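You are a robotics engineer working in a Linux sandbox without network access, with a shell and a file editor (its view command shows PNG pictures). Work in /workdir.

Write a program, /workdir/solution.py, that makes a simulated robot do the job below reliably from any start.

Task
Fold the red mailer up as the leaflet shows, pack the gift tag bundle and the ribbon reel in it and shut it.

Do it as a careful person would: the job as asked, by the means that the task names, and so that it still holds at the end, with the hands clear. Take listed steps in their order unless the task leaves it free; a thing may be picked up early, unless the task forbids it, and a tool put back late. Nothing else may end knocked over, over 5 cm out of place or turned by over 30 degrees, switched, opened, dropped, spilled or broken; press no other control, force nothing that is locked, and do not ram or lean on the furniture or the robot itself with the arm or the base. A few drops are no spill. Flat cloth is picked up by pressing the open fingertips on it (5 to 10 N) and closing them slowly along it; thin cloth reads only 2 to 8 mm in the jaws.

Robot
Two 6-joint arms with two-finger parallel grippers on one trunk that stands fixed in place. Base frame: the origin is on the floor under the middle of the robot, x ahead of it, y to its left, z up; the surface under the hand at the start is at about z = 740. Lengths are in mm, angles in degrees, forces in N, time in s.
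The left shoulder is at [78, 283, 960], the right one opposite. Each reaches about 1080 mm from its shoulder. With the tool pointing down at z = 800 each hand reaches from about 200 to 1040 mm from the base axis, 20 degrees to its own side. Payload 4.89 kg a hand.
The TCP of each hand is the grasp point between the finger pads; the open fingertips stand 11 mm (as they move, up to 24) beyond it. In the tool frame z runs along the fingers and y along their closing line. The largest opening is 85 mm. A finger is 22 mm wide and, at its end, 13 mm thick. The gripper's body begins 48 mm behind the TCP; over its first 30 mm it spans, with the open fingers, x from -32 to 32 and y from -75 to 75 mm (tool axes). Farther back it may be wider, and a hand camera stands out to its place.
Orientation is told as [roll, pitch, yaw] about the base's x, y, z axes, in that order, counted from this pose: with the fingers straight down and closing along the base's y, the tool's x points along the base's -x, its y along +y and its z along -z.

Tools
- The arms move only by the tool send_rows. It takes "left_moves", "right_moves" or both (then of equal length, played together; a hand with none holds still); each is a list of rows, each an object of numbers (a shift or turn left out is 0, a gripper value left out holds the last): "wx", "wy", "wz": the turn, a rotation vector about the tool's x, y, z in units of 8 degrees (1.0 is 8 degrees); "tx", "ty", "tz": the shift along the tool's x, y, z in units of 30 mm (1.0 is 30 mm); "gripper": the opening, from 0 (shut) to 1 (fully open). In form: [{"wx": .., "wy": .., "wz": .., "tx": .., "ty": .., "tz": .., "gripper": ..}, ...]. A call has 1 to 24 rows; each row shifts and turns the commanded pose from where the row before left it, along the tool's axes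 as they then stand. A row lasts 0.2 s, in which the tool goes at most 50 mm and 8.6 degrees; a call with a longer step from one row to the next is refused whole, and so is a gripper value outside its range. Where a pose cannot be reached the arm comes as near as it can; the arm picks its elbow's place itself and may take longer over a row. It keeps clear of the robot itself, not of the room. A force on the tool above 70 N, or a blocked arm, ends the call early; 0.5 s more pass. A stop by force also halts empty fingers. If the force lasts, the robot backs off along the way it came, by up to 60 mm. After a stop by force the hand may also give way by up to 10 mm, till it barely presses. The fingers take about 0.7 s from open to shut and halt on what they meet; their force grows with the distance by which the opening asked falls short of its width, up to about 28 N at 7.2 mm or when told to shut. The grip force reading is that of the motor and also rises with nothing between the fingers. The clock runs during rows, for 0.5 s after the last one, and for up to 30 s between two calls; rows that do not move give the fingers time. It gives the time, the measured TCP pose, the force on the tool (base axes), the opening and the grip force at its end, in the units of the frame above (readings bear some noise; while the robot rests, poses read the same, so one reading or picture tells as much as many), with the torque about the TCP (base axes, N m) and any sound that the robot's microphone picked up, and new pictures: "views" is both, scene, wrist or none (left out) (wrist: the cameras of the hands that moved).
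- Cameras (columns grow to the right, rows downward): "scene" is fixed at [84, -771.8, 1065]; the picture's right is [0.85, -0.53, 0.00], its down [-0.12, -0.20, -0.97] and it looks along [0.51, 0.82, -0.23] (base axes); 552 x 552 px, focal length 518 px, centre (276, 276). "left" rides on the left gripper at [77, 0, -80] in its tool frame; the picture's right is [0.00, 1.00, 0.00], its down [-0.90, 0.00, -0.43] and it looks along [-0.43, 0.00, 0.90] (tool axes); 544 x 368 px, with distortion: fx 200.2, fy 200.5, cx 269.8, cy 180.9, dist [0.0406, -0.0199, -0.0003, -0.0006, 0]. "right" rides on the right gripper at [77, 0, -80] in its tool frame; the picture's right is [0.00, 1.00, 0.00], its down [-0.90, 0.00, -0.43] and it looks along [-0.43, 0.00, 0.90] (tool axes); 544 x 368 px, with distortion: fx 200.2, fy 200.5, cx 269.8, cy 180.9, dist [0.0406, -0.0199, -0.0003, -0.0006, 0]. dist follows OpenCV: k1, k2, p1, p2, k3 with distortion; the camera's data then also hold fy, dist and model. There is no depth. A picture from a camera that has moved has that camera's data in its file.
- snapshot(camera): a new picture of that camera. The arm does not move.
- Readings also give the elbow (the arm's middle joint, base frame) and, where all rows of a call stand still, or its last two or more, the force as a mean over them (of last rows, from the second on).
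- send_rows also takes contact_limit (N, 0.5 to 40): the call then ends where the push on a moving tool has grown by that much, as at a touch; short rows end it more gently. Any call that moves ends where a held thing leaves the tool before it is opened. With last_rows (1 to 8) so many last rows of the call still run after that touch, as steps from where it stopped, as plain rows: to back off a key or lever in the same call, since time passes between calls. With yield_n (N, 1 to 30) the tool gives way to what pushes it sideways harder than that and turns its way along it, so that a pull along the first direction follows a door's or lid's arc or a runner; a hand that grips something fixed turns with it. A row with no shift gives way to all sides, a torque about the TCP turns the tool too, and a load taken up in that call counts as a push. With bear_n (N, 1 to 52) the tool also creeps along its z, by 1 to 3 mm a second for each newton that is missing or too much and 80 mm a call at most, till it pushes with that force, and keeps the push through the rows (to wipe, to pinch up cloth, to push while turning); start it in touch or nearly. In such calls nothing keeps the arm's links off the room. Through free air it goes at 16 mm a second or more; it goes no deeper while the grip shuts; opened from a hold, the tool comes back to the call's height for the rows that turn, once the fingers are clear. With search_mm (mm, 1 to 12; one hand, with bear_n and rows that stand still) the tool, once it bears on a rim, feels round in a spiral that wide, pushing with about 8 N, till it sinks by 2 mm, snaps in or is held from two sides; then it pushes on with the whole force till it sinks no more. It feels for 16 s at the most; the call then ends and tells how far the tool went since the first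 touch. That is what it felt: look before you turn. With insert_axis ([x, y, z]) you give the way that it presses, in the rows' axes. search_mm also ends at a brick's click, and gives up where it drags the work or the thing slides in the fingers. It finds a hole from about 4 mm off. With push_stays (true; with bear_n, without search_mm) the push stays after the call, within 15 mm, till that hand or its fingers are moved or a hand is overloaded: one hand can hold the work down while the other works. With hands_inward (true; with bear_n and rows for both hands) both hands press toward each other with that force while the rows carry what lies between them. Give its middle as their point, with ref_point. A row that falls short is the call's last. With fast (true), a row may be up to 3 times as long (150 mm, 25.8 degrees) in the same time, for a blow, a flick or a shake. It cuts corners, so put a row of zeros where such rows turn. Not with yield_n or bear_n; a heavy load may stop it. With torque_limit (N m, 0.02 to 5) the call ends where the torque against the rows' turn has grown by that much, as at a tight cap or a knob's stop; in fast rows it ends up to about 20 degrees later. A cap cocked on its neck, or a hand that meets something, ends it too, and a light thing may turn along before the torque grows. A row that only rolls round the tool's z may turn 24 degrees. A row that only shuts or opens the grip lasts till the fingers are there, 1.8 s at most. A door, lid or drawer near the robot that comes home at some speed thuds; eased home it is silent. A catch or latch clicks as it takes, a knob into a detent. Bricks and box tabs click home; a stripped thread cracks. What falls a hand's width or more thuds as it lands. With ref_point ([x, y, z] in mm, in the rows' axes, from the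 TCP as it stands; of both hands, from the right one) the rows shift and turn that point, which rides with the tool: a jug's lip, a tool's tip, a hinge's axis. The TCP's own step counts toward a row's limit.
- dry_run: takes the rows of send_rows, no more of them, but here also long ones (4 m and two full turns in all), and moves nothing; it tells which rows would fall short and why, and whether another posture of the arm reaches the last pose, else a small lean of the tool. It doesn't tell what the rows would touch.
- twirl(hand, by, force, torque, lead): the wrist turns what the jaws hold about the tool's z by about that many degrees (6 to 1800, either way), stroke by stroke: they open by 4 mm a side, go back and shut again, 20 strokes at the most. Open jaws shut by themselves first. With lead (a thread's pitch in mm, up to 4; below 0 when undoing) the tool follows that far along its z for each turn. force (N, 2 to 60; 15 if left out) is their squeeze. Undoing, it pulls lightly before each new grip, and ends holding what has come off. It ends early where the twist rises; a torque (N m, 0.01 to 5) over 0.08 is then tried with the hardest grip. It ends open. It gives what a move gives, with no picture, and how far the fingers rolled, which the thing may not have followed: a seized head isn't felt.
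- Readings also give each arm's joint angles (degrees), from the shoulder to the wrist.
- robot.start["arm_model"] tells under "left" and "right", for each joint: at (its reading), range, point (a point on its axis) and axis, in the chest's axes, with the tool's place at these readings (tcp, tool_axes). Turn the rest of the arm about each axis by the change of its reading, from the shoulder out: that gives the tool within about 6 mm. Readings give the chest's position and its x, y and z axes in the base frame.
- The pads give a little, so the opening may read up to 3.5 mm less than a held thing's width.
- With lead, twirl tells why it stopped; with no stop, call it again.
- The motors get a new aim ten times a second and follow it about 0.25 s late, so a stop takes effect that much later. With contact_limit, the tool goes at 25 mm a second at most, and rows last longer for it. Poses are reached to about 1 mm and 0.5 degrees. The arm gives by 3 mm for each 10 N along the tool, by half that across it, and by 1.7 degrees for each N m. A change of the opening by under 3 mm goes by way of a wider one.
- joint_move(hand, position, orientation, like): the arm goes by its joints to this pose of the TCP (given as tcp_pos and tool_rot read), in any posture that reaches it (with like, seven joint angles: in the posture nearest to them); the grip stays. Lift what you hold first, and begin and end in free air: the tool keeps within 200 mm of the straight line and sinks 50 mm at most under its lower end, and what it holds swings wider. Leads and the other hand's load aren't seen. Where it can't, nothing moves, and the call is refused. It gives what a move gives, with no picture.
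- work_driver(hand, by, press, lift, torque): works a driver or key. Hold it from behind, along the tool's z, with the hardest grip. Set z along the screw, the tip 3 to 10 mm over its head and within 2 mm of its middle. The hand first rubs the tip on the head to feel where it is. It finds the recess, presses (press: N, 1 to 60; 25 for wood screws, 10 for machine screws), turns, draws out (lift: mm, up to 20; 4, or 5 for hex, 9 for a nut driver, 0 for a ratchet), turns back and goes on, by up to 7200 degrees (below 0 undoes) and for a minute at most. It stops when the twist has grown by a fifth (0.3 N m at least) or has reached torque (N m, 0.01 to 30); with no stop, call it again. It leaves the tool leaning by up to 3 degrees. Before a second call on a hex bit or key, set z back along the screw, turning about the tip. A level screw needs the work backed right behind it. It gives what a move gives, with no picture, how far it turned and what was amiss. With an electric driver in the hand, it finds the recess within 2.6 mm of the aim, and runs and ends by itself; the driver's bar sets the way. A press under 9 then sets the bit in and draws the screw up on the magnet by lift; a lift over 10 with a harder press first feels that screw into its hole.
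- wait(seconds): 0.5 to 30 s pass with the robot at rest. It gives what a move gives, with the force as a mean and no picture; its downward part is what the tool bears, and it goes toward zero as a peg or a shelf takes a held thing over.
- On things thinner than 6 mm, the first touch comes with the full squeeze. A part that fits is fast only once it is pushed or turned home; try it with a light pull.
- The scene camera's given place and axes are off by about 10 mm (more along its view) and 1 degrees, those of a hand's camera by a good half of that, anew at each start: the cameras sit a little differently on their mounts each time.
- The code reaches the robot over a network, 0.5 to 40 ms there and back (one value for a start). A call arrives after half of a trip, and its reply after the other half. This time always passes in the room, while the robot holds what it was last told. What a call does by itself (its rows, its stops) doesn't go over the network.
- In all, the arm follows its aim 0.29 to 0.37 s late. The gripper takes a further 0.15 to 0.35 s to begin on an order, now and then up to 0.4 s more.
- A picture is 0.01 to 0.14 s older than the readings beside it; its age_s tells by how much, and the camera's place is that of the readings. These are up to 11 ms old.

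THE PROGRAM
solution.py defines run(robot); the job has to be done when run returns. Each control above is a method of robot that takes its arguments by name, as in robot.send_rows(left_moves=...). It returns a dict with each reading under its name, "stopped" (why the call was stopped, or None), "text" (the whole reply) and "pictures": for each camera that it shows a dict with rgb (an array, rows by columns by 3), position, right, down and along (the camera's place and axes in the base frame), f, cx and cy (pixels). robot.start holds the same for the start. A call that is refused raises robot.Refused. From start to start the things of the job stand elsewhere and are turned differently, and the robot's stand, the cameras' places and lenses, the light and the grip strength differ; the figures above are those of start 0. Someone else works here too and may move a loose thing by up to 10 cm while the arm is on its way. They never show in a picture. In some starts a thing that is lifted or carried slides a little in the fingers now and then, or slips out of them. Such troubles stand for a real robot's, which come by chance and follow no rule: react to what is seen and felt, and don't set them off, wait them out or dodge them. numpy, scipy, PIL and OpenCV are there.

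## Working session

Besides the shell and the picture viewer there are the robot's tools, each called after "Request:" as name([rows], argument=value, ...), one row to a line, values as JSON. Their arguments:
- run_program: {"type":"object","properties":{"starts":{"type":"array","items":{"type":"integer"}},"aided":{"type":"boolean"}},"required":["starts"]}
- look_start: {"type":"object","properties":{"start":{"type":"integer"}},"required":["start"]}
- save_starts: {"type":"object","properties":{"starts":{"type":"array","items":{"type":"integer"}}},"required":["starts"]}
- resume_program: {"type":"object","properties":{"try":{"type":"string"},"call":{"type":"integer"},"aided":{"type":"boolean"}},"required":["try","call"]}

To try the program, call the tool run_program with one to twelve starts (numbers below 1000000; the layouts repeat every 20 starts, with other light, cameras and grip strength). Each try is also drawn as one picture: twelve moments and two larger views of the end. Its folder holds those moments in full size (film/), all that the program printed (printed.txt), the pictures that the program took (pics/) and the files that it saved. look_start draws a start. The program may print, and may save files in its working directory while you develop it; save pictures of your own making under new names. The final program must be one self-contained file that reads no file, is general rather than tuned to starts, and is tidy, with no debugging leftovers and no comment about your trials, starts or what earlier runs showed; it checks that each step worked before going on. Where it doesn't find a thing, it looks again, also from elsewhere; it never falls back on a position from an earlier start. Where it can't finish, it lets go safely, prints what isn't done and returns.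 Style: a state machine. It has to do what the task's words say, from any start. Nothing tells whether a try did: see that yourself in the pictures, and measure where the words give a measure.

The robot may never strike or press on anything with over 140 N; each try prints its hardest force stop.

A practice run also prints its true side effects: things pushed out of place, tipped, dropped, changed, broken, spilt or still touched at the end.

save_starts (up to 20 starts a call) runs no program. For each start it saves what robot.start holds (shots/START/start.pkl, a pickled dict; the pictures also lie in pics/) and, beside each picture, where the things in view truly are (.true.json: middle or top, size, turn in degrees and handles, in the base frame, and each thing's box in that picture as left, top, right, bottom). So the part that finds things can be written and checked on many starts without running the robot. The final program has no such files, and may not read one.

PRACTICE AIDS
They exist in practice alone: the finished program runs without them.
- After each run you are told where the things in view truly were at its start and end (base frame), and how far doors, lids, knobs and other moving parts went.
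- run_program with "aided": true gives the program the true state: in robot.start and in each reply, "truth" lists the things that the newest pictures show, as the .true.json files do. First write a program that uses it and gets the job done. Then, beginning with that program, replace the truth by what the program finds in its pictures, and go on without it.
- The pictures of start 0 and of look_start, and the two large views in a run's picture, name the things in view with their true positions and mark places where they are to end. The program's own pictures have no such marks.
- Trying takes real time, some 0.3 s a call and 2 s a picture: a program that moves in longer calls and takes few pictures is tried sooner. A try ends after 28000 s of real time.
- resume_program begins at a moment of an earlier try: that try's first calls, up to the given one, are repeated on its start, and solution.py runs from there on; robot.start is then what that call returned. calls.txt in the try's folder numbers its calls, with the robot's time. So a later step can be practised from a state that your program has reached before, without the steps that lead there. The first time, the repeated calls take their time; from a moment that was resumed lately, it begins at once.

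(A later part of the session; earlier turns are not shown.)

```bash
cd /workdir; ls; wc -l src/*; cat b.py; cat src/a_geom.py
```

```text
L
S
S2
b.py
my
pics
runs
shots
solution.py
src
start0
  127 src/a_geom.py
  381 src/b_vision.py
  160 src/c_rig.py
  811 src/d_job.py
 1479 total
#!/usr/bin/env python3
"""b.py final | b.py [stop=S] [from=RUN_startN:CALL] [extra=file]"""
import sys,glob,pickle,base64
src=''.join(open(f).read() for f in sorted(glob.glob('/workdir/src/[a-z]_*.py')))
a=dict((x.split('=',1)+[True])[:2] for x in sys.argv[1:])
if 'final' not in a:
    saved=''
    if 'from' in a:
        r,n=a['from'].split(':'); d=glob.glob(f'/workdir/runs/{r}*')[0]
        S=[s for s in pickle.load(open(d+'/states.pkl','rb')) if s[1]==int(n)][0]
        saved=base64.b64encode(S[2]).decode(); print('resume',d.split('/')[-1],S[:2])
    if 'extra' in a: src+='\n'+open(a['extra']).read()
    src+=f"\nSTOP={a.get('stop')!r}\nSAVED={saved!r}\n"+open('/workdir/my/dev.py').read()
compile(src,'s','exec'); open('/workdir/solution.py','w').write(src)
import re
from collections import Counter, namedtuple
from functools import partial

import cv2
import numpy as np
from scipy.ndimage import map_coordinates
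from scipy.spatial.transform import Rotation

HANDS = ("left", "right")
SIDE = {"left": -1, "right": 1}
OTHER = {"left": "right", "right": "left"}
TABLE_Z = 740.0
FACING = -90  # the mailer's yaw with its front wall toward the robot


class Trouble(Exception):
    """A step did not work."""


def vec(*values):
    return np.array(values, float)


def sin(degrees):
    return np.sin(np.radians(degrees))


def cos(degrees):
    return np.cos(np.radians(degrees))


def wrap(degrees):
    return (degrees + 180) % 360 - 180


def turn(axis, degrees):
    axis = np.eye(3)["xyz".index(axis)] if isinstance(axis, str) else vec(*axis)
    return cv2.Rodrigues(axis / np.linalg.norm(axis) * np.radians(degrees))[0]


# ------------------------------------------------------------------------------------------------ the mailer
# Mailer frame: origin on the table under the middle of the base, X to the right, Y toward the lid, Z up.
CARD = 1.6
WALL_Y, LID_Y, FLAP_Y = 50.9, 108.3, 207.8
SIDE_X, TOP_X, INNER_X, EDGE_X = 80.9, 137.9, 142.7, 198.3
EAR_X, WING_X, WING_EDGE_X = 78.5, 72.5, 121.4


def panel_table():
    """name -> (parent, point on the crease, crease axis, outline in the flat blank)"""
    def symmetric(half):
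        return half + [(-x, y) for x, y in reversed(half) if x]

    ear = [(EAR_X, 52.7), (120.8, 52.7), (125.4, 57.7), (125.4, 90.6), (100.5, 105), (EAR_X, 106.6)]
    wing = [(WING_X, 110.5), (81, 112), (89, 115.3), (97, 121), (105, 129), (113.5, 140), (WING_EDGE_X, 152.4),
            (WING_EDGE_X, 185.8), (WING_X, 203.3)]
    front = [(0, -97.5), (7.4, -100.6), (10.5, -108.2), (EAR_X, -108.2), (EAR_X, -WALL_Y)]
    flap = [(68.3, FLAP_Y), (68.3, 237.3), (66.2, 247.3), (57.5, 256.5), (46.8, 259.2)]
    table = {
        "base": (None, None, None, symmetric([(SIDE_X, -WALL_Y), (SIDE_X, WALL_Y)])),
        "front": ("base", (0, -WALL_Y), (-1, 0), symmetric(front)),
        "back": ("base", (0, WALL_Y), (1, 0), symmetric([(EAR_X, WALL_Y), (EAR_X, LID_Y)])),
        "lid": ("back", (0, LID_Y), (1, 0), symmetric([(WING_X, LID_Y), (WING_X, FLAP_Y)])),
        "flap": ("lid", (0, FLAP_Y), (1, 0), symmetric(flap)),
    }
    for hand, s in SIDE.items():
        for name, parent, outline in (
                ("front ear", "front", [(x, -y) for x, y in ear]),
                ("back ear", "back", ear),
                ("outer", "base", [(SIDE_X, -52.2), (TOP_X, -52.2), (TOP_X, 52.2), (SIDE_X, 52.2)]),
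                ("top", f"{hand} outer", [(TOP_X, -48.8), (INNER_X, -48.8), (INNER_X, 48.8), (TOP_X, 48.8)]),
                ("inner", f"{hand} top", [(INNER_X, -48.7), (EDGE_X, -45.8), (EDGE_X, 45.8), (INNER_X, 48.7)]),
                ("wing", "lid", wing)):
            table[f"{hand} {name}"] = (parent, (s * outline[0][0], 0), (0, -s), [(s * x, y) for x, y in outline])
    return table


PANELS = panel_table()


class Mailer:
    """Where the mailer is (x, y, z, yaw) and how far each of its creases is folded, in degrees."""

    def __init__(self, x, y, z, yaw):
        self.state = {"x": x, "y": y, "z": z, "yaw": yaw, **{name: 0.0 for name in PANELS if name != "base"}}

    def __getitem__(self, key):
        return self.state[key]

    def but(self, changes):
        other = Mailer(0, 0, 0, 0)
        other.state = {**self.state, **changes}
        return other

    @property
    def origin(self):
        return vec(self["x"], self["y"], self["z"])

    @property
    def axes(self):
        return turn("z", self["yaw"])

    def to_world(self, points):
        return np.asarray(points, float) @ self.axes.T + self.origin

    def to_local(self, points):
        return (np.asarray(points, float) - self.origin) @ self.axes

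    def frames(self):
        """name -> (R, t), which take a point of the flat blank to where it now is in the base frame."""
        frames = {"base": (self.axes, self.origin)}
        for name, (parent, point, axis, _) in PANELS.items():
            if parent:
                R, t = frames[parent]
                fold, pivot = turn((*axis, 0), self[name]), vec(*point, CARD / 2)
                frames[name] = (R @ fold, t + R @ (pivot - fold @ pivot))
        return frames

    def outlines(self):
        return {name: np.array([(x, y, CARD / 2) for x, y in PANELS[name][3]]) @ R.T + t
                for name, (R, t) in self.frames().items()}


def bench(x, y):
    """A frame on the table with the axes of a mailer that faces the robot."""
    return Mailer(x, y, TABLE_Z, FACING)
```

```bash
cd /workdir; cat src/c_rig.py
```

```text
# ------------------------------------------------------------------------------------------------ moving
Pose = namedtuple("Pose", "position axes opening")
DOWN = np.diag([-1.0, 1, -1])
WIDEST = 85.0
GIVE = vec(0.15, 0.15, 0.3)  # mm for each newton, along the tool's axes
PAD_X, PAD_Y = 11.0, 6.5  # half the width of a pad, and its thickness


def tip_length(opening):
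    """How far the fingertips stand beyond the TCP."""
    return float(np.interp(opening, [0, 20, 42.5, 60, 75, 85], [24.3, 24.3, 22.5, 19.3, 15, 11]))


def hand_pose(frame, point, camera=-90, lean=0, toward=0, opening=0, offset=(0, 0)):
    """The pose with the fingertips at `point` of `frame`.

    The hand's camera stands out along the heading `camera`; then the hand leans by `lean` to the heading `toward`.
    `offset` (tool x, y) picks a point of the tips' plane other than its middle."""
    axes = frame.axes @ turn((-sin(toward), cos(toward), 0), lean) @ turn("z", camera + 180) @ DOWN
    return Pose(frame.to_world(point) - axes @ vec(*offset, tip_length(opening)), axes, opening)


def clasp(mailer, panel, point, origin, camera, opening=0):
    """The pose with the fingers astride `panel` and, once shut, their tips at its `point`.

    They come from the heading `origin`, and the camera is to the left (1) or right (-1) of that heading.
    Point and heading are those of the flat blank."""
    R, t = mailer.frames()[panel]
    x, z = camera * vec(-sin(origin), cos(origin), 0), -vec(cos(origin), sin(origin), 0)
    axes = R @ np.array([x, np.cross(z, x), z]).T
    return Pose(R @ vec(*point, CARD / 2) + t - axes[:, 2] * tip_length(0), axes, opening)


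def backed(pose, distance, opening=None):
    return shifted(pose, -distance * pose.axes[:, 2], opening)


def shifted(pose, shift, opening=None):
    return Pose(pose.position + shift, pose.axes, pose.opening if opening is None else opening)


def raised(pose, height, opening=None):
    return shifted(pose, vec(0, 0, height), opening)


def tip_of(pose):
    return pose.position + pose.axes[:, 2] * tip_length(pose.opening)


class Arms:
    """Both arms. Turns paths of poses into the rows that the robot takes, and keeps track of what was ordered."""

    def __init__(self, robot):
        self.robot, self.reading = robot, robot.start
        self.aim, self.pressing, self.sounds = {}, set(), ""
        self.laden = None  # the hand that carries an item
        for hand in HANDS:
            self.aim[hand] = self.pose(hand)._replace(opening=min(WIDEST, max(0.0, self.opening(hand))))

    def opening(self, hand):
        return self.reading[f"{hand}_opening"]

    def force(self, hand):
        return vec(*self.reading.get(f"{hand}_mean force", self.reading[f"{hand}_force"]))

    def pose(self, hand):
        axes = Rotation.from_euler("xyz", self.reading[f"{hand}_tool_rot"], degrees=True).as_matrix() @ DOWN
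        return Pose(vec(*self.reading[f"{hand}_tcp_pos"]), axes, self.opening(hand))

    def tip(self, hand):
        return tip_of(self.pose(hand))

    def sync(self, hand):
        """Takes the order that the hand follows from where it is and how far its load bends it."""
        position, axes, _ = self.pose(hand)
        force = self.force(hand)
        if np.linalg.norm(force) > 3:
            position = position - axes @ (GIVE * (force @ axes))
        self.aim[hand] = Pose(position, axes, self.aim[hand].opening)

    def plan(self, paths, step, spin):
        """The hands' poses row by row, beginning with their present ones."""
        paths = {hand: [path] if isinstance(path, Pose) else list(path) for hand, path in paths.items()}
        poses = {hand: [self.aim[hand]] for hand in paths}
        for i in range(max(map(len, paths.values()))):
            legs = {hand: (poses[hand][-1], path[min(i, len(path) - 1)]) for hand, path in paths.items()}
            turns = {hand: Rotation.from_matrix(a.axes.T @ b.axes).as_rotvec() for hand, (a, b) in legs.items()}
            count = max(max(np.linalg.norm(b.position - a.position) / step,
                            np.degrees(np.linalg.norm(turns[hand])) / spin, 1) for hand, (a, b) in legs.items())
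            for share in np.linspace(0, 1, int(np.ceil(count - 1e-6)) + 1)[1:]:
                for hand, (a, b) in legs.items():
                    poses[hand].append(Pose(a.position + share * (b.position - a.position),
                                            a.axes @ cv2.Rodrigues(share * turns[hand])[0], b.opening))
        return poses

    def move(self, paths, step=45, spin=8, hold=0, **options):
        """Leads each hand of `paths` (hand -> poses) through its poses; returns why it was stopped, if it was."""
        poses = {hand: path + path[-1:] * hold for hand, path in self.plan(paths, step, spin).items()}
        total = len(next(iter(poses.values()))) - 1
        for first in range(0, total, 24):
            parts = {hand: path[first:first + 25] for hand, path in poses.items()}
            rows = {f"{hand}_moves": list(map(self.row, part, part[1:])) for hand, part in parts.items()}
            self.reading = self.robot.send_rows(**rows, **options)
            stopped = self.reading["stopped"] or "".join(re.findall(r".*out of reach.*", self.reading["text"]))
            self.sounds += " ".join(re.findall(r"heard: .*", self.reading["text"]))
            row = re.search(r"row (\d+)", stopped or "")
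            done = min(first + (int(row[1]) if row else 24), total)
            for hand, path in poses.items():
                self.aim[hand] = path[done]
                if stopped or "bear_n" in options:
                    self.sync(hand)
            if stopped and "left the tool" in stopped and not self.laden:
                return self.move({hand: path[done:] for hand, path in poses.items()}, step, spin, **options)
            if stopped:
                return stopped
        return None

    @staticmethod
    def row(a, b):
        shift = (b.position - a.position) @ a.axes / 30
        spin = Rotation.from_matrix(a.axes.T @ b.axes).as_rotvec(degrees=True) / 8
        row = {key: round(float(value), 6) for key, value in zip(("tx", "ty", "tz", "wx", "wy", "wz"), (*shift, *spin))}
        if b.opening != a.opening:
            row["gripper"] = float(np.clip(b.opening / WIDEST, 0, 1))
        return row

    def go(self, paths, **options):
        """A move that nothing should stop."""
        stopped = self.move(paths, **options)
        if stopped:
            raise Trouble(f"the arm was stopped: {stopped}")

    def feel(self, hand, shift, limit=2.5, step=1.2):
        """Creeps by `shift` and tells whether the hand touched something on the way."""
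        return bool(self.move({hand: shifted(self.aim[hand], shift)}, step=step, contact_limit=limit))

    def press(self, hand, force):
        """Presses straight down with `force` and keeps doing so."""
        axis = [float(a) for a in vec(0, 0, -1) @ self.aim[hand].axes]
        self.pressing.add(hand)
        self.go({hand: self.aim[hand]}, hold=5, bear_n=force, push_stays=True, insert_axis=axis)

    def ease_off(self, hand):
        """Ends the push of `press`."""
        if hand in self.pressing:
            self.pressing.remove(hand)
            self.sync(hand)
            self.go({hand: raised(self.pose(hand), 12, self.aim[hand].opening)}, step=8, hold=2)
            self.sync(hand)

    def grip(self, hand, opening):
        self.go({hand: self.aim[hand]._replace(opening=opening)})

    def wait(self, seconds):
        self.reading = self.robot.wait(seconds=seconds)

    def picture(self, hand):
        return self.robot.snapshot(camera=hand)["pictures"][hand]
```

```bash
cd /workdir; sed -n 1,400p src/d_job.py
```

```text
# ------------------------------------------------------------------------------------------------ getting about
WALL = LID_Y - WALL_Y
HIGHEST = TABLE_Z + 245  # fingertips at this height pass over the mailer however it is folded


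def heading(hand, degrees):
    """A heading that is given for the right side, mirrored for the left."""
    return degrees if hand == "right" else 180 - degrees


def twist(pose):
    """The heading of the hand's camera in the base frame, 0 to 360: the wrist cannot pass through 0."""
    quaternion = Rotation.from_matrix(pose.axes @ DOWN).as_quat()
    return (np.degrees(2 * np.arctan2(quaternion[2], quaternion[3])) + 180) % 360


def halfway(a, b):
    upright = turn("z", (twist(a) + twist(b)) / 2 + 180) @ DOWN
    half = Rotation.from_matrix(a.axes.T @ b.axes).as_rotvec() / 2
    axes = upright if abs(twist(a) - twist(b)) > 120 else a.axes @ cv2.Rodrigues(half)[0]
    return Pose((a.position + b.position) / 2, axes, b.opening)


def reach(hand, points):
    """How far places on the table are from the axis of a hand's arm."""
    return np.linalg.norm(points[..., :2] - (60, -420 * SIDE[hand]), axis=-1)


def distance(a, b):
    return np.linalg.norm(a.origin - b.origin)


class Workplace:
    """What is known about the table and the things on it, and the ways to look at them and move among them."""

    def __init__(self, robot):
        self.arms = Arms(robot)
        self.mounts = {hand: np.zeros(6) for hand in HANDS}
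        self.mailer = self.table = None
        self.items = dict.fromkeys(ITEMS)  # name -> the frame in which it lies, or None while that is not known
        self.packed = set()
        self.doubted = []  # the creases that may have changed since they were last seen

    def at(self, point, **options):
        return hand_pose(self.mailer, point, **options)

    def work_spot(self):
        return bench(np.clip(self.table.back - 290, self.table.edge + 60, self.table.edge + 80), 0)

    def ceiling(self):
        return max(outline[:, 2].max() for outline in self.mailer.outlines().values()) + 35

    def travel(self, goals, ceiling=None):
        """Leads each hand through the free air above the mailer to its goal, or along its list of them."""
        paths, ceiling = {}, ceiling or self.ceiling()
        for hand, goal in goals.items():
            self.arms.ease_off(hand)
            goal = [goal] if isinstance(goal, Pose) else goal
            up, over = (raised(pose, max(0, ceiling - tip_of(pose)[2])) for pose in (self.arms.aim[hand], goal[0]))
            paths[hand] = [up, halfway(up, over), over, *goal]
        self.arms.go(paths, hold=2)
        for hand in goals:
            self.arms.sync(hand)

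    def stand_aside(self, hand):
        self.travel({hand: hand_pose(self.work_spot(), (330 * SIDE[hand], 0, 180), opening=WIDEST)})

    def views(self, hands=HANDS):
        return [View(hand, self.arms.picture(hand), self.mounts[hand]) for hand in hands]

    def overview(self, places=((490, 190), (620, 170))):
        """Pictures of the whole table from high up."""
        views = []
        for x, y in places:
            self.travel({hand: hand_pose(bench(x, 0), (y * s, 0, 330), lean=8, toward=90, opening=WIDEST)
                         for hand, s in SIDE.items()}, HIGHEST)
            views += self.views()
        return views

    def locate(self, views, creases=()):
        """Brings the mailer's pose and the angles of `creases` up to date; returns how far it had moved."""
        found = search_mailer(views, self.mailer, creases)
        found = fit_mailer(views, found, {"x": 8, "y": 8, "yaw": 3, **dict.fromkeys(creases, 15)})[0]
        if red_share(views, found) < 0.8 or stray_share(views, found) > 0.2:
            raise Trouble("the mailer does not look as it should")
        moved, self.mailer = distance(found, self.mailer) + 1.5 * abs(wrap(found["yaw"] - self.mailer["yaw"])), found
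        return moved

    def confirm(self, creases=()):
        """Makes sure, from where the hands are, that the mailer is still about where they are heading."""
        if self.locate(self.views(), creases) > 22:
            raise Trouble("the mailer has been moved")

    def approach(self, hand, pose, back):
        """Brings a hand to a pose on the mailer, with a last look from `back` mm short of it."""
        before = self.mailer
        self.travel({hand: backed(pose, back)})
        self.confirm()
        pose = Pose(self.mailer.to_world(before.to_local(pose.position)), self.mailer.axes @ before.axes.T @ pose.axes, pose.opening)
        self.arms.go({hand: [backed(pose, back), pose]}, step=20, hold=2)

    def expect(self, angles):
        self.mailer = self.mailer.but(angles)
        self.doubted += [name for name in angles if name not in self.doubted]

    def inspect(self):
        """Looks at the mailer from two opposite corners and measures the creases that are in doubt."""
        frame, height = bench(*self.mailer.origin[:2]), max(130, self.ceiling() - TABLE_Z)
        self.travel({hand: hand_pose(frame, (x, y, height), way, 10, way, WIDEST)
                     for hand, x, y, way in (("left", -120, 90, 155), ("right", 125, 0, -50))})
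        self.locate(self.views(), self.doubted)
        self.doubted = []

    def survey(self):
        """Finds the flat blank, calibrates the cameras on it, and maps the table."""
        wide = self.overview()
        blank = find_blank(wide) or find_blank(wide + self.overview(((420, 330), (680, 330))))
        if not blank:
            raise Trouble("the flat mailer was not found")
        frame, close = bench(*blank.to_world((0, 50, 0))[:2]), []
        for x, y, camera, lean in ((125, -10, -90, 10), (110, -20, -10, 0)):
            self.arms.go({hand: hand_pose(frame, (x * s, y, 160), heading(hand, camera), lean, 90, WIDEST)
                          for hand, s in SIDE.items()}, hold=2)
            close += self.views()
        mounts = {hand: np.zeros(6) for hand in HANDS}
        blank, agreeing = fit_mailer(wide + close, blank, {"x": 20, "y": 20, "yaw": 5}, mounts, (20, 14, 10, 7, 5, 4, 3, 3))
        if min(red_share([view], blank) for view in close) < 0.8 or agreeing < 1200:
            raise Trouble("the mailer did not lie still")
        self.mounts, self.mailer = mounts, blank
        self.map_table(wide)

    def map_table(self, views):
        self.items = {name: find_item(views, name) or self.items[name] for name in ITEMS}
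        footprints = [footprint(name, frame) for name, frame in self.items.items() if frame]
        self.table = Table(views, [*self.mailer.outlines().values(), *footprints])

    def look_around(self, places=((490, 190), (620, 170))):
        """Finds the mailer and the items anew."""
        views = self.overview(places)
        self.locate(views, self.doubted)
        for name in ITEMS.keys() - self.packed:
            self.items[name] = find_item(views, name) or self.items[name]

    def seek(self, name):
        for places in (((490, 190), (620, 170)), ((420, 330), (680, 330)), ((430, 110), (560, 420))):
            self.look_around(places)
            if self.items[name]:
                return
        raise Trouble(f"the {ITEMS[name].title} was not found")

    def let_go(self, hand, opening=35, back=50):
        self.arms.grip(hand, opening)
        self.arms.go({hand: backed(self.arms.aim[hand], back)})

    def withdraw(self):
        """Lets go of whatever is held, setting an item down first, and lifts both hands clear."""
        arms = self.arms
        for hand in HANDS:
            arms.sync(hand)
            if arms.laden == hand and arms.opening(hand) > arms.aim[hand].opening + 4:
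                arms.feel(hand, vec(0, 0, TABLE_Z + 2 - arms.tip(hand)[2]), limit=3, step=4)
            arms.ease_off(hand)
            if arms.opening(hand) > arms.aim[hand].opening + 0.8:
                arms.move({hand: arms.aim[hand]._replace(opening=min(WIDEST, arms.opening(hand) + 14))}, hold=3)
        arms.laden = None
        for hand in HANDS:
            if arms.tip(hand)[2] < HIGHEST - 10:
                clear = backed(arms.aim[hand], 60)
                arms.move({hand: [clear, raised(clear, max(0, HIGHEST - tip_of(clear)[2]))]}, step=25)


# ------------------------------------------------------------------------------------------------ the two items
REEL_PLACE, BUNDLE_PLACE = vec(43, 21), vec(-13, 2)  # in the box, where the lid's wings pass them


def nearer_hand(frame):
    return "left" if frame["y"] > 0 else "right"


def grasp(frame, name, spare=0):
    """The hand on an item that lies in the middle of `frame`, with its length along Y."""
    item = ITEMS[name]
    pose = hand_pose(frame, (0, item.hold, 4 + PAD_X * sin(item.lean)), lean=item.lean, toward=-90, opening=item.width)
    return pose._replace(opening=item.width + spare)


class Packer(Workplace):
    """Moves the items out of the way, and later into the box."""

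    def freed(self):
        """The mailer once it has been drawn out from under the leaflet, if it lies there."""
        foot = self.table.snag(self.mailer)
        if not foot:
            return self.mailer
        depth = max(foot.to_local(outline)[:, 1].max() for outline in self.mailer.outlines().values())
        x, y, _ = self.mailer.origin - (depth + 30) * foot.axes[:, 1]
        return self.mailer.but({"x": x, "y": y})

    def route(self):
        """The mailer's way to the work spot, which keeps it clear of the leaflet."""
        start, goal = self.freed(), self.work_spot()
        route = [start]
        for share in np.linspace(0, 1, 13):
            x, y, _ = start.origin + share * (goal.origin - start.origin)
            stage = start.but({"x": x, "y": y, "yaw": FACING + (1 - share) * wrap(start["yaw"] - FACING)})
            beyond = max(outline[:, 0].max() for outline in stage.outlines().values()) + 20 - self.table.back
            route.append(stage.but({"x": x - max(0, beyond)}))
        return route

    def clearance(self):
        """How far each cell of the table is from the room that the mailer and the fingers need for folding."""
        stages = [self.mailer, *(stage.but({"front": 86}) for stage in self.route())]
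        zones = [outline for stage in stages for outline in stage.outlines().values()]
        zones.append(self.work_spot().to_world(polygon((-228, -120), (228, -120), (228, 110), (170, 260), (-130, 260), (-228, 110))))
        if self.mailer["front"] < 62:
            zones.append(self.mailer.to_world(polygon((-60, -135), (60, -135), (60, 0), (-60, 0))))
        return self.table.ground.depth(self.table.ground.mask(zones) == 0)

    def in_the_way(self, name):
        return self.clearance()[self.table.ground.mask([footprint(name, self.items[name])]) > 0].min(initial=99) < 14

    def parking(self, hand, name):
        """The nearest place on the mat where an item is out of the way and the hand can get at it."""
        ground, radius, clearance = self.table.ground, ITEMS[name].length / 2, self.clearance()
        others = [footprint(other, frame) for other, frame in self.items.items() if frame and other != name]
        x, y, _ = np.moveaxis(ground.points, -1, 0)
        cost = np.linalg.norm(ground.points - self.items[name].origin, axis=-1) + 1e5 * ((x > 850) | (y * SIDE[hand] > 0))
        for room, wanted, weight in ((clearance, radius + 20, 300), (clearance, radius + 28, 20),
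                                     (self.table.room, radius, 100), (self.table.room, radius + 40, 4),
                                     (reach(hand, ground.points), 375 if ITEMS[name].lean else 335, 100),
                                     (ground.depth(ground.mask(others) == 0), radius + 60, 30)):
            cost += weight * np.maximum(0, wanted - room)
        return bench(*ground.points[np.unravel_index(cost.argmin(), cost.shape)][:2])

    def clear_away(self, name):
        hand = nearer_hand(self.items[name])
        spot = self.parking(hand, name)
        self.pick(hand, name)
        self.carry(hand, name, [grasp(spot, name)], self.ceiling())
        self.set_down(hand, name, grasp(spot, name))
        self.items[name] = self.sight(hand, name, spot)

    def sight(self, hand, name, spot):
        """Looks down on an item that should be at `spot`, and returns where it is."""
        self.travel({hand: hand_pose(spot, (0, 50, 110), opening=WIDEST)})
        found = find_item(self.views([hand]), name, (spot.origin[:2], 140), 1.5)
        if not found:
            self.items[name] = None
            raise Trouble(f"the {ITEMS[name].title} is not where it was")
        return found

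    def around(self, hand, name):
        """The open hand around an item. Close to the arm's foot, it leans sideways rather than toward that."""
        frame = self.items[name]
        if ITEMS[name].lean and reach(hand, frame.origin) < 375:
            frame = frame.but({"yaw": FACING - 125 * SIDE[hand]})
        return grasp(frame, name, 26)

    def pick(self, hand, name):
        """Takes an item from the table."""
        item, arms = ITEMS[name], self.arms
        self.stand_aside(OTHER[hand])
        self.items[name] = self.sight(hand, name, self.items[name])
        for _ in range(3):
            pose = self.around(hand, name)
            arms.go({hand: [raised(pose, 90), raised(pose, 32)]}, hold=2)
            found = find_item(self.views([hand]), name, (self.items[name].origin[:2], 70), 1.5)
            settled = found and distance(found, self.items[name]) < 6
            self.items[name] = found or self.sight(hand, name, self.items[name])
            if settled:
                break
        if arms.move({hand: self.around(hand, name)}, step=5, contact_limit=6):
            raise Trouble(f"a finger landed on something beside the {item.title}")
        arms.grip(hand, item.width - 10)
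        self.check_hold(hand, name)
        arms.laden, self.items[name] = hand, None

    def carry(self, hand, name, goals, height):
        """Carries the item, with the fingertips at `height`, to over each of the poses `goals`."""
        opening = self.arms.aim[hand].opening
        self.travel({hand: [raised(goal, height - tip_of(goal)[2], opening) for goal in goals]}, height)
        self.check_hold(hand, name)

    def check_hold(self, hand, name):
        if abs(self.arms.opening(hand) - ITEMS[name].width) > 5:
            raise Trouble(f"the {ITEMS[name].title} is not between the fingers")

    def set_down(self, hand, name, goal):
        """Lowers the item to the pose `goal`, or till it rests, and leaves it there."""
        arms = self.arms
        arms.move({hand: raised(goal, -3, arms.aim[hand].opening)}, step=3, contact_limit=3)
        self.check_hold(hand, name)
        if arms.tip(hand)[2] > tip_of(goal)[2] + 25:
            arms.go({hand: raised(arms.aim[hand], 25)})
            raise Trouble(f"the {ITEMS[name].title} met something on its way down")
        arms.laden = None
        arms.go({hand: arms.aim[hand]._replace(opening=ITEMS[name].width + 6)}, hold=3)
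        arms.go({hand: raised(arms.aim[hand], 80)}, step=25)

    def in_box(self, name):
        frame = self.items[name]
        return bool(frame) and all(np.abs(self.mailer.to_local(frame.origin)[:2]) < (SIDE_X - 15, WALL_Y - 10))

    def look_in_box(self, hand, name):
        self.travel({hand: self.at((0, 40, HIGHEST - TABLE_Z), opening=WIDEST)})
        views = self.views()
        self.locate(views)
        self.items[name] = find_item([views[HANDS.index(hand)]], name, (self.mailer.origin[:2], 120), 1.5)
        if not self.in_box(name):
            raise Trouble(f"the {ITEMS[name].title} is not in the box")

    def push_reel(self, hand):
        """Pushes the reel from where it lies in the box into the right rear corner."""
        start = self.mailer.to_local(self.items["reel"].origin)[:2]
        way = (REEL_PLACE - start) / np.linalg.norm(REEL_PLACE - start)
        behind = ITEMS["reel"].width / 2 + 12 * abs(way[0]) + 6 * abs(way[1])
        first, last = np.clip(start - (behind + 5) * way, (-42, -32), (44, 24)), REEL_PLACE - behind * way
        path = [self.at((*point, z), lean=15, toward=-55)
                for point, z in ((first, 30), (first, 7), (last, 7), (last - 7 * way, 7), (last - 7 * way, 90))]
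        self.travel({hand: path[0]})
        if self.arms.move({hand: path[1]}, step=5, contact_limit=5):
            raise Trouble("there is no room behind the reel")
        self.arms.go({hand: path[2:]}, step=12)

    def put_in(self, hand, name):
        """Brings an item in over a side wall, ahead of the lid and its wings."""
        def over(x, y):
            return grasp(Mailer(*self.mailer.to_world((x, y, CARD)), self.mailer["yaw"]), name)

        self.pick(hand, name)
        x, y = (3, REEL_PLACE[1]) if name == "reel" else BUNDLE_PLACE
        self.locate(self.views([OTHER[hand]]))
        self.carry(hand, name, [over(210 * SIDE[hand], -10), over(x, -10), over(x, y)], TABLE_Z + WALL + 22)
        self.locate(self.views())
        self.carry(hand, name, [over(x, y)], TABLE_Z + WALL + 18)
        self.set_down(hand, name, over(x, y))

    def pack(self, name):
        hand = nearer_hand(self.items[name])
        if self.in_box(name):
            self.stand_aside(OTHER[hand])
        else:
            self.put_in(hand, name)
        self.look_in_box(hand, name)
        for _ in range(2):
            if name == "reel" and np.abs(self.mailer.to_local(self.items[name].origin)[:2] - REEL_PLACE).max() > 6:
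                self.push_reel(hand)
                self.look_in_box(hand, name)
        self.packed.add(name)


# ------------------------------------------------------------------------------------------------ folding
def pushing(frame, y, z):
    """The shut fingers upright, their flat facing the +Y of `frame` and its lower edge at (`y`, `z`)."""
    return hand_pose(frame, (0, y, z), offset=(-PAD_X, 0))


OVER_THE_TOP = (0, 35), (15, 32), (27, 26), (34, 23)  # the way on which `pushing` folds an upright wall far over


class Folder(Packer):
    """Folds the mailer's creases. Card springs back, so each is folded well past its right angle and held there."""

    def __init__(self, robot):
        super().__init__(robot)
        self.swept, self.locked = set(), set()  # the ears and the side walls that were felt to go home

    def crease(self, x, y, turned):
        """A frame at a point of the flat blank, turned so that the panel to be folded lies along its -Y."""
        return Mailer(*self.mailer.to_world((x, y, 0)), self.mailer["yaw"] + turned)

    def pry(self, hand, frame, length, bite):
        """Lifts the flat panel along the -Y of `frame` by pressing on its edge and swinging that up; tells if it came."""
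        arms = self.arms

        def at(radius, angle, floor=0):
            return pushing(frame, -radius * cos(angle), radius * sin(angle) + floor)

        arms.go({hand: at(length + 5, 0, 22)}, hold=1)
        arms.feel(hand, vec(0, 0, -28), step=2)
        floor = frame.to_local(arms.tip(hand))[2] + 0.6
        if abs(floor) > 5:
            raise Trouble("the table was not felt beside the card")
        for depth in (2, 4, 6):
            arms.go({hand: at(length - depth, 0, floor)}, step=3, hold=2)
            push = -arms.force(hand) @ frame.axes[:, 1]
            if push > 3:
                break
        else:
            raise Trouble("the card's edge was not felt")
        edge = -frame.to_local(arms.tip(hand))[1] - PAD_X + 0.1 * push
        arms.go({hand: at(edge + 4, 0, floor)}, hold=2)
        arms.sync(hand)
        path = [at(edge, 0, floor), *(at(edge - bite, angle, floor) for angle in (0, 0, 0, 3, 8, 14, 20, 27, 34, 40))]
        arms.go({hand: path}, hold=1)
        held = np.linalg.norm(arms.force(hand)) > 1.5
        arms.go({hand: [at(edge + 6, 28), at(edge + 6, 15)]})
        return held
```

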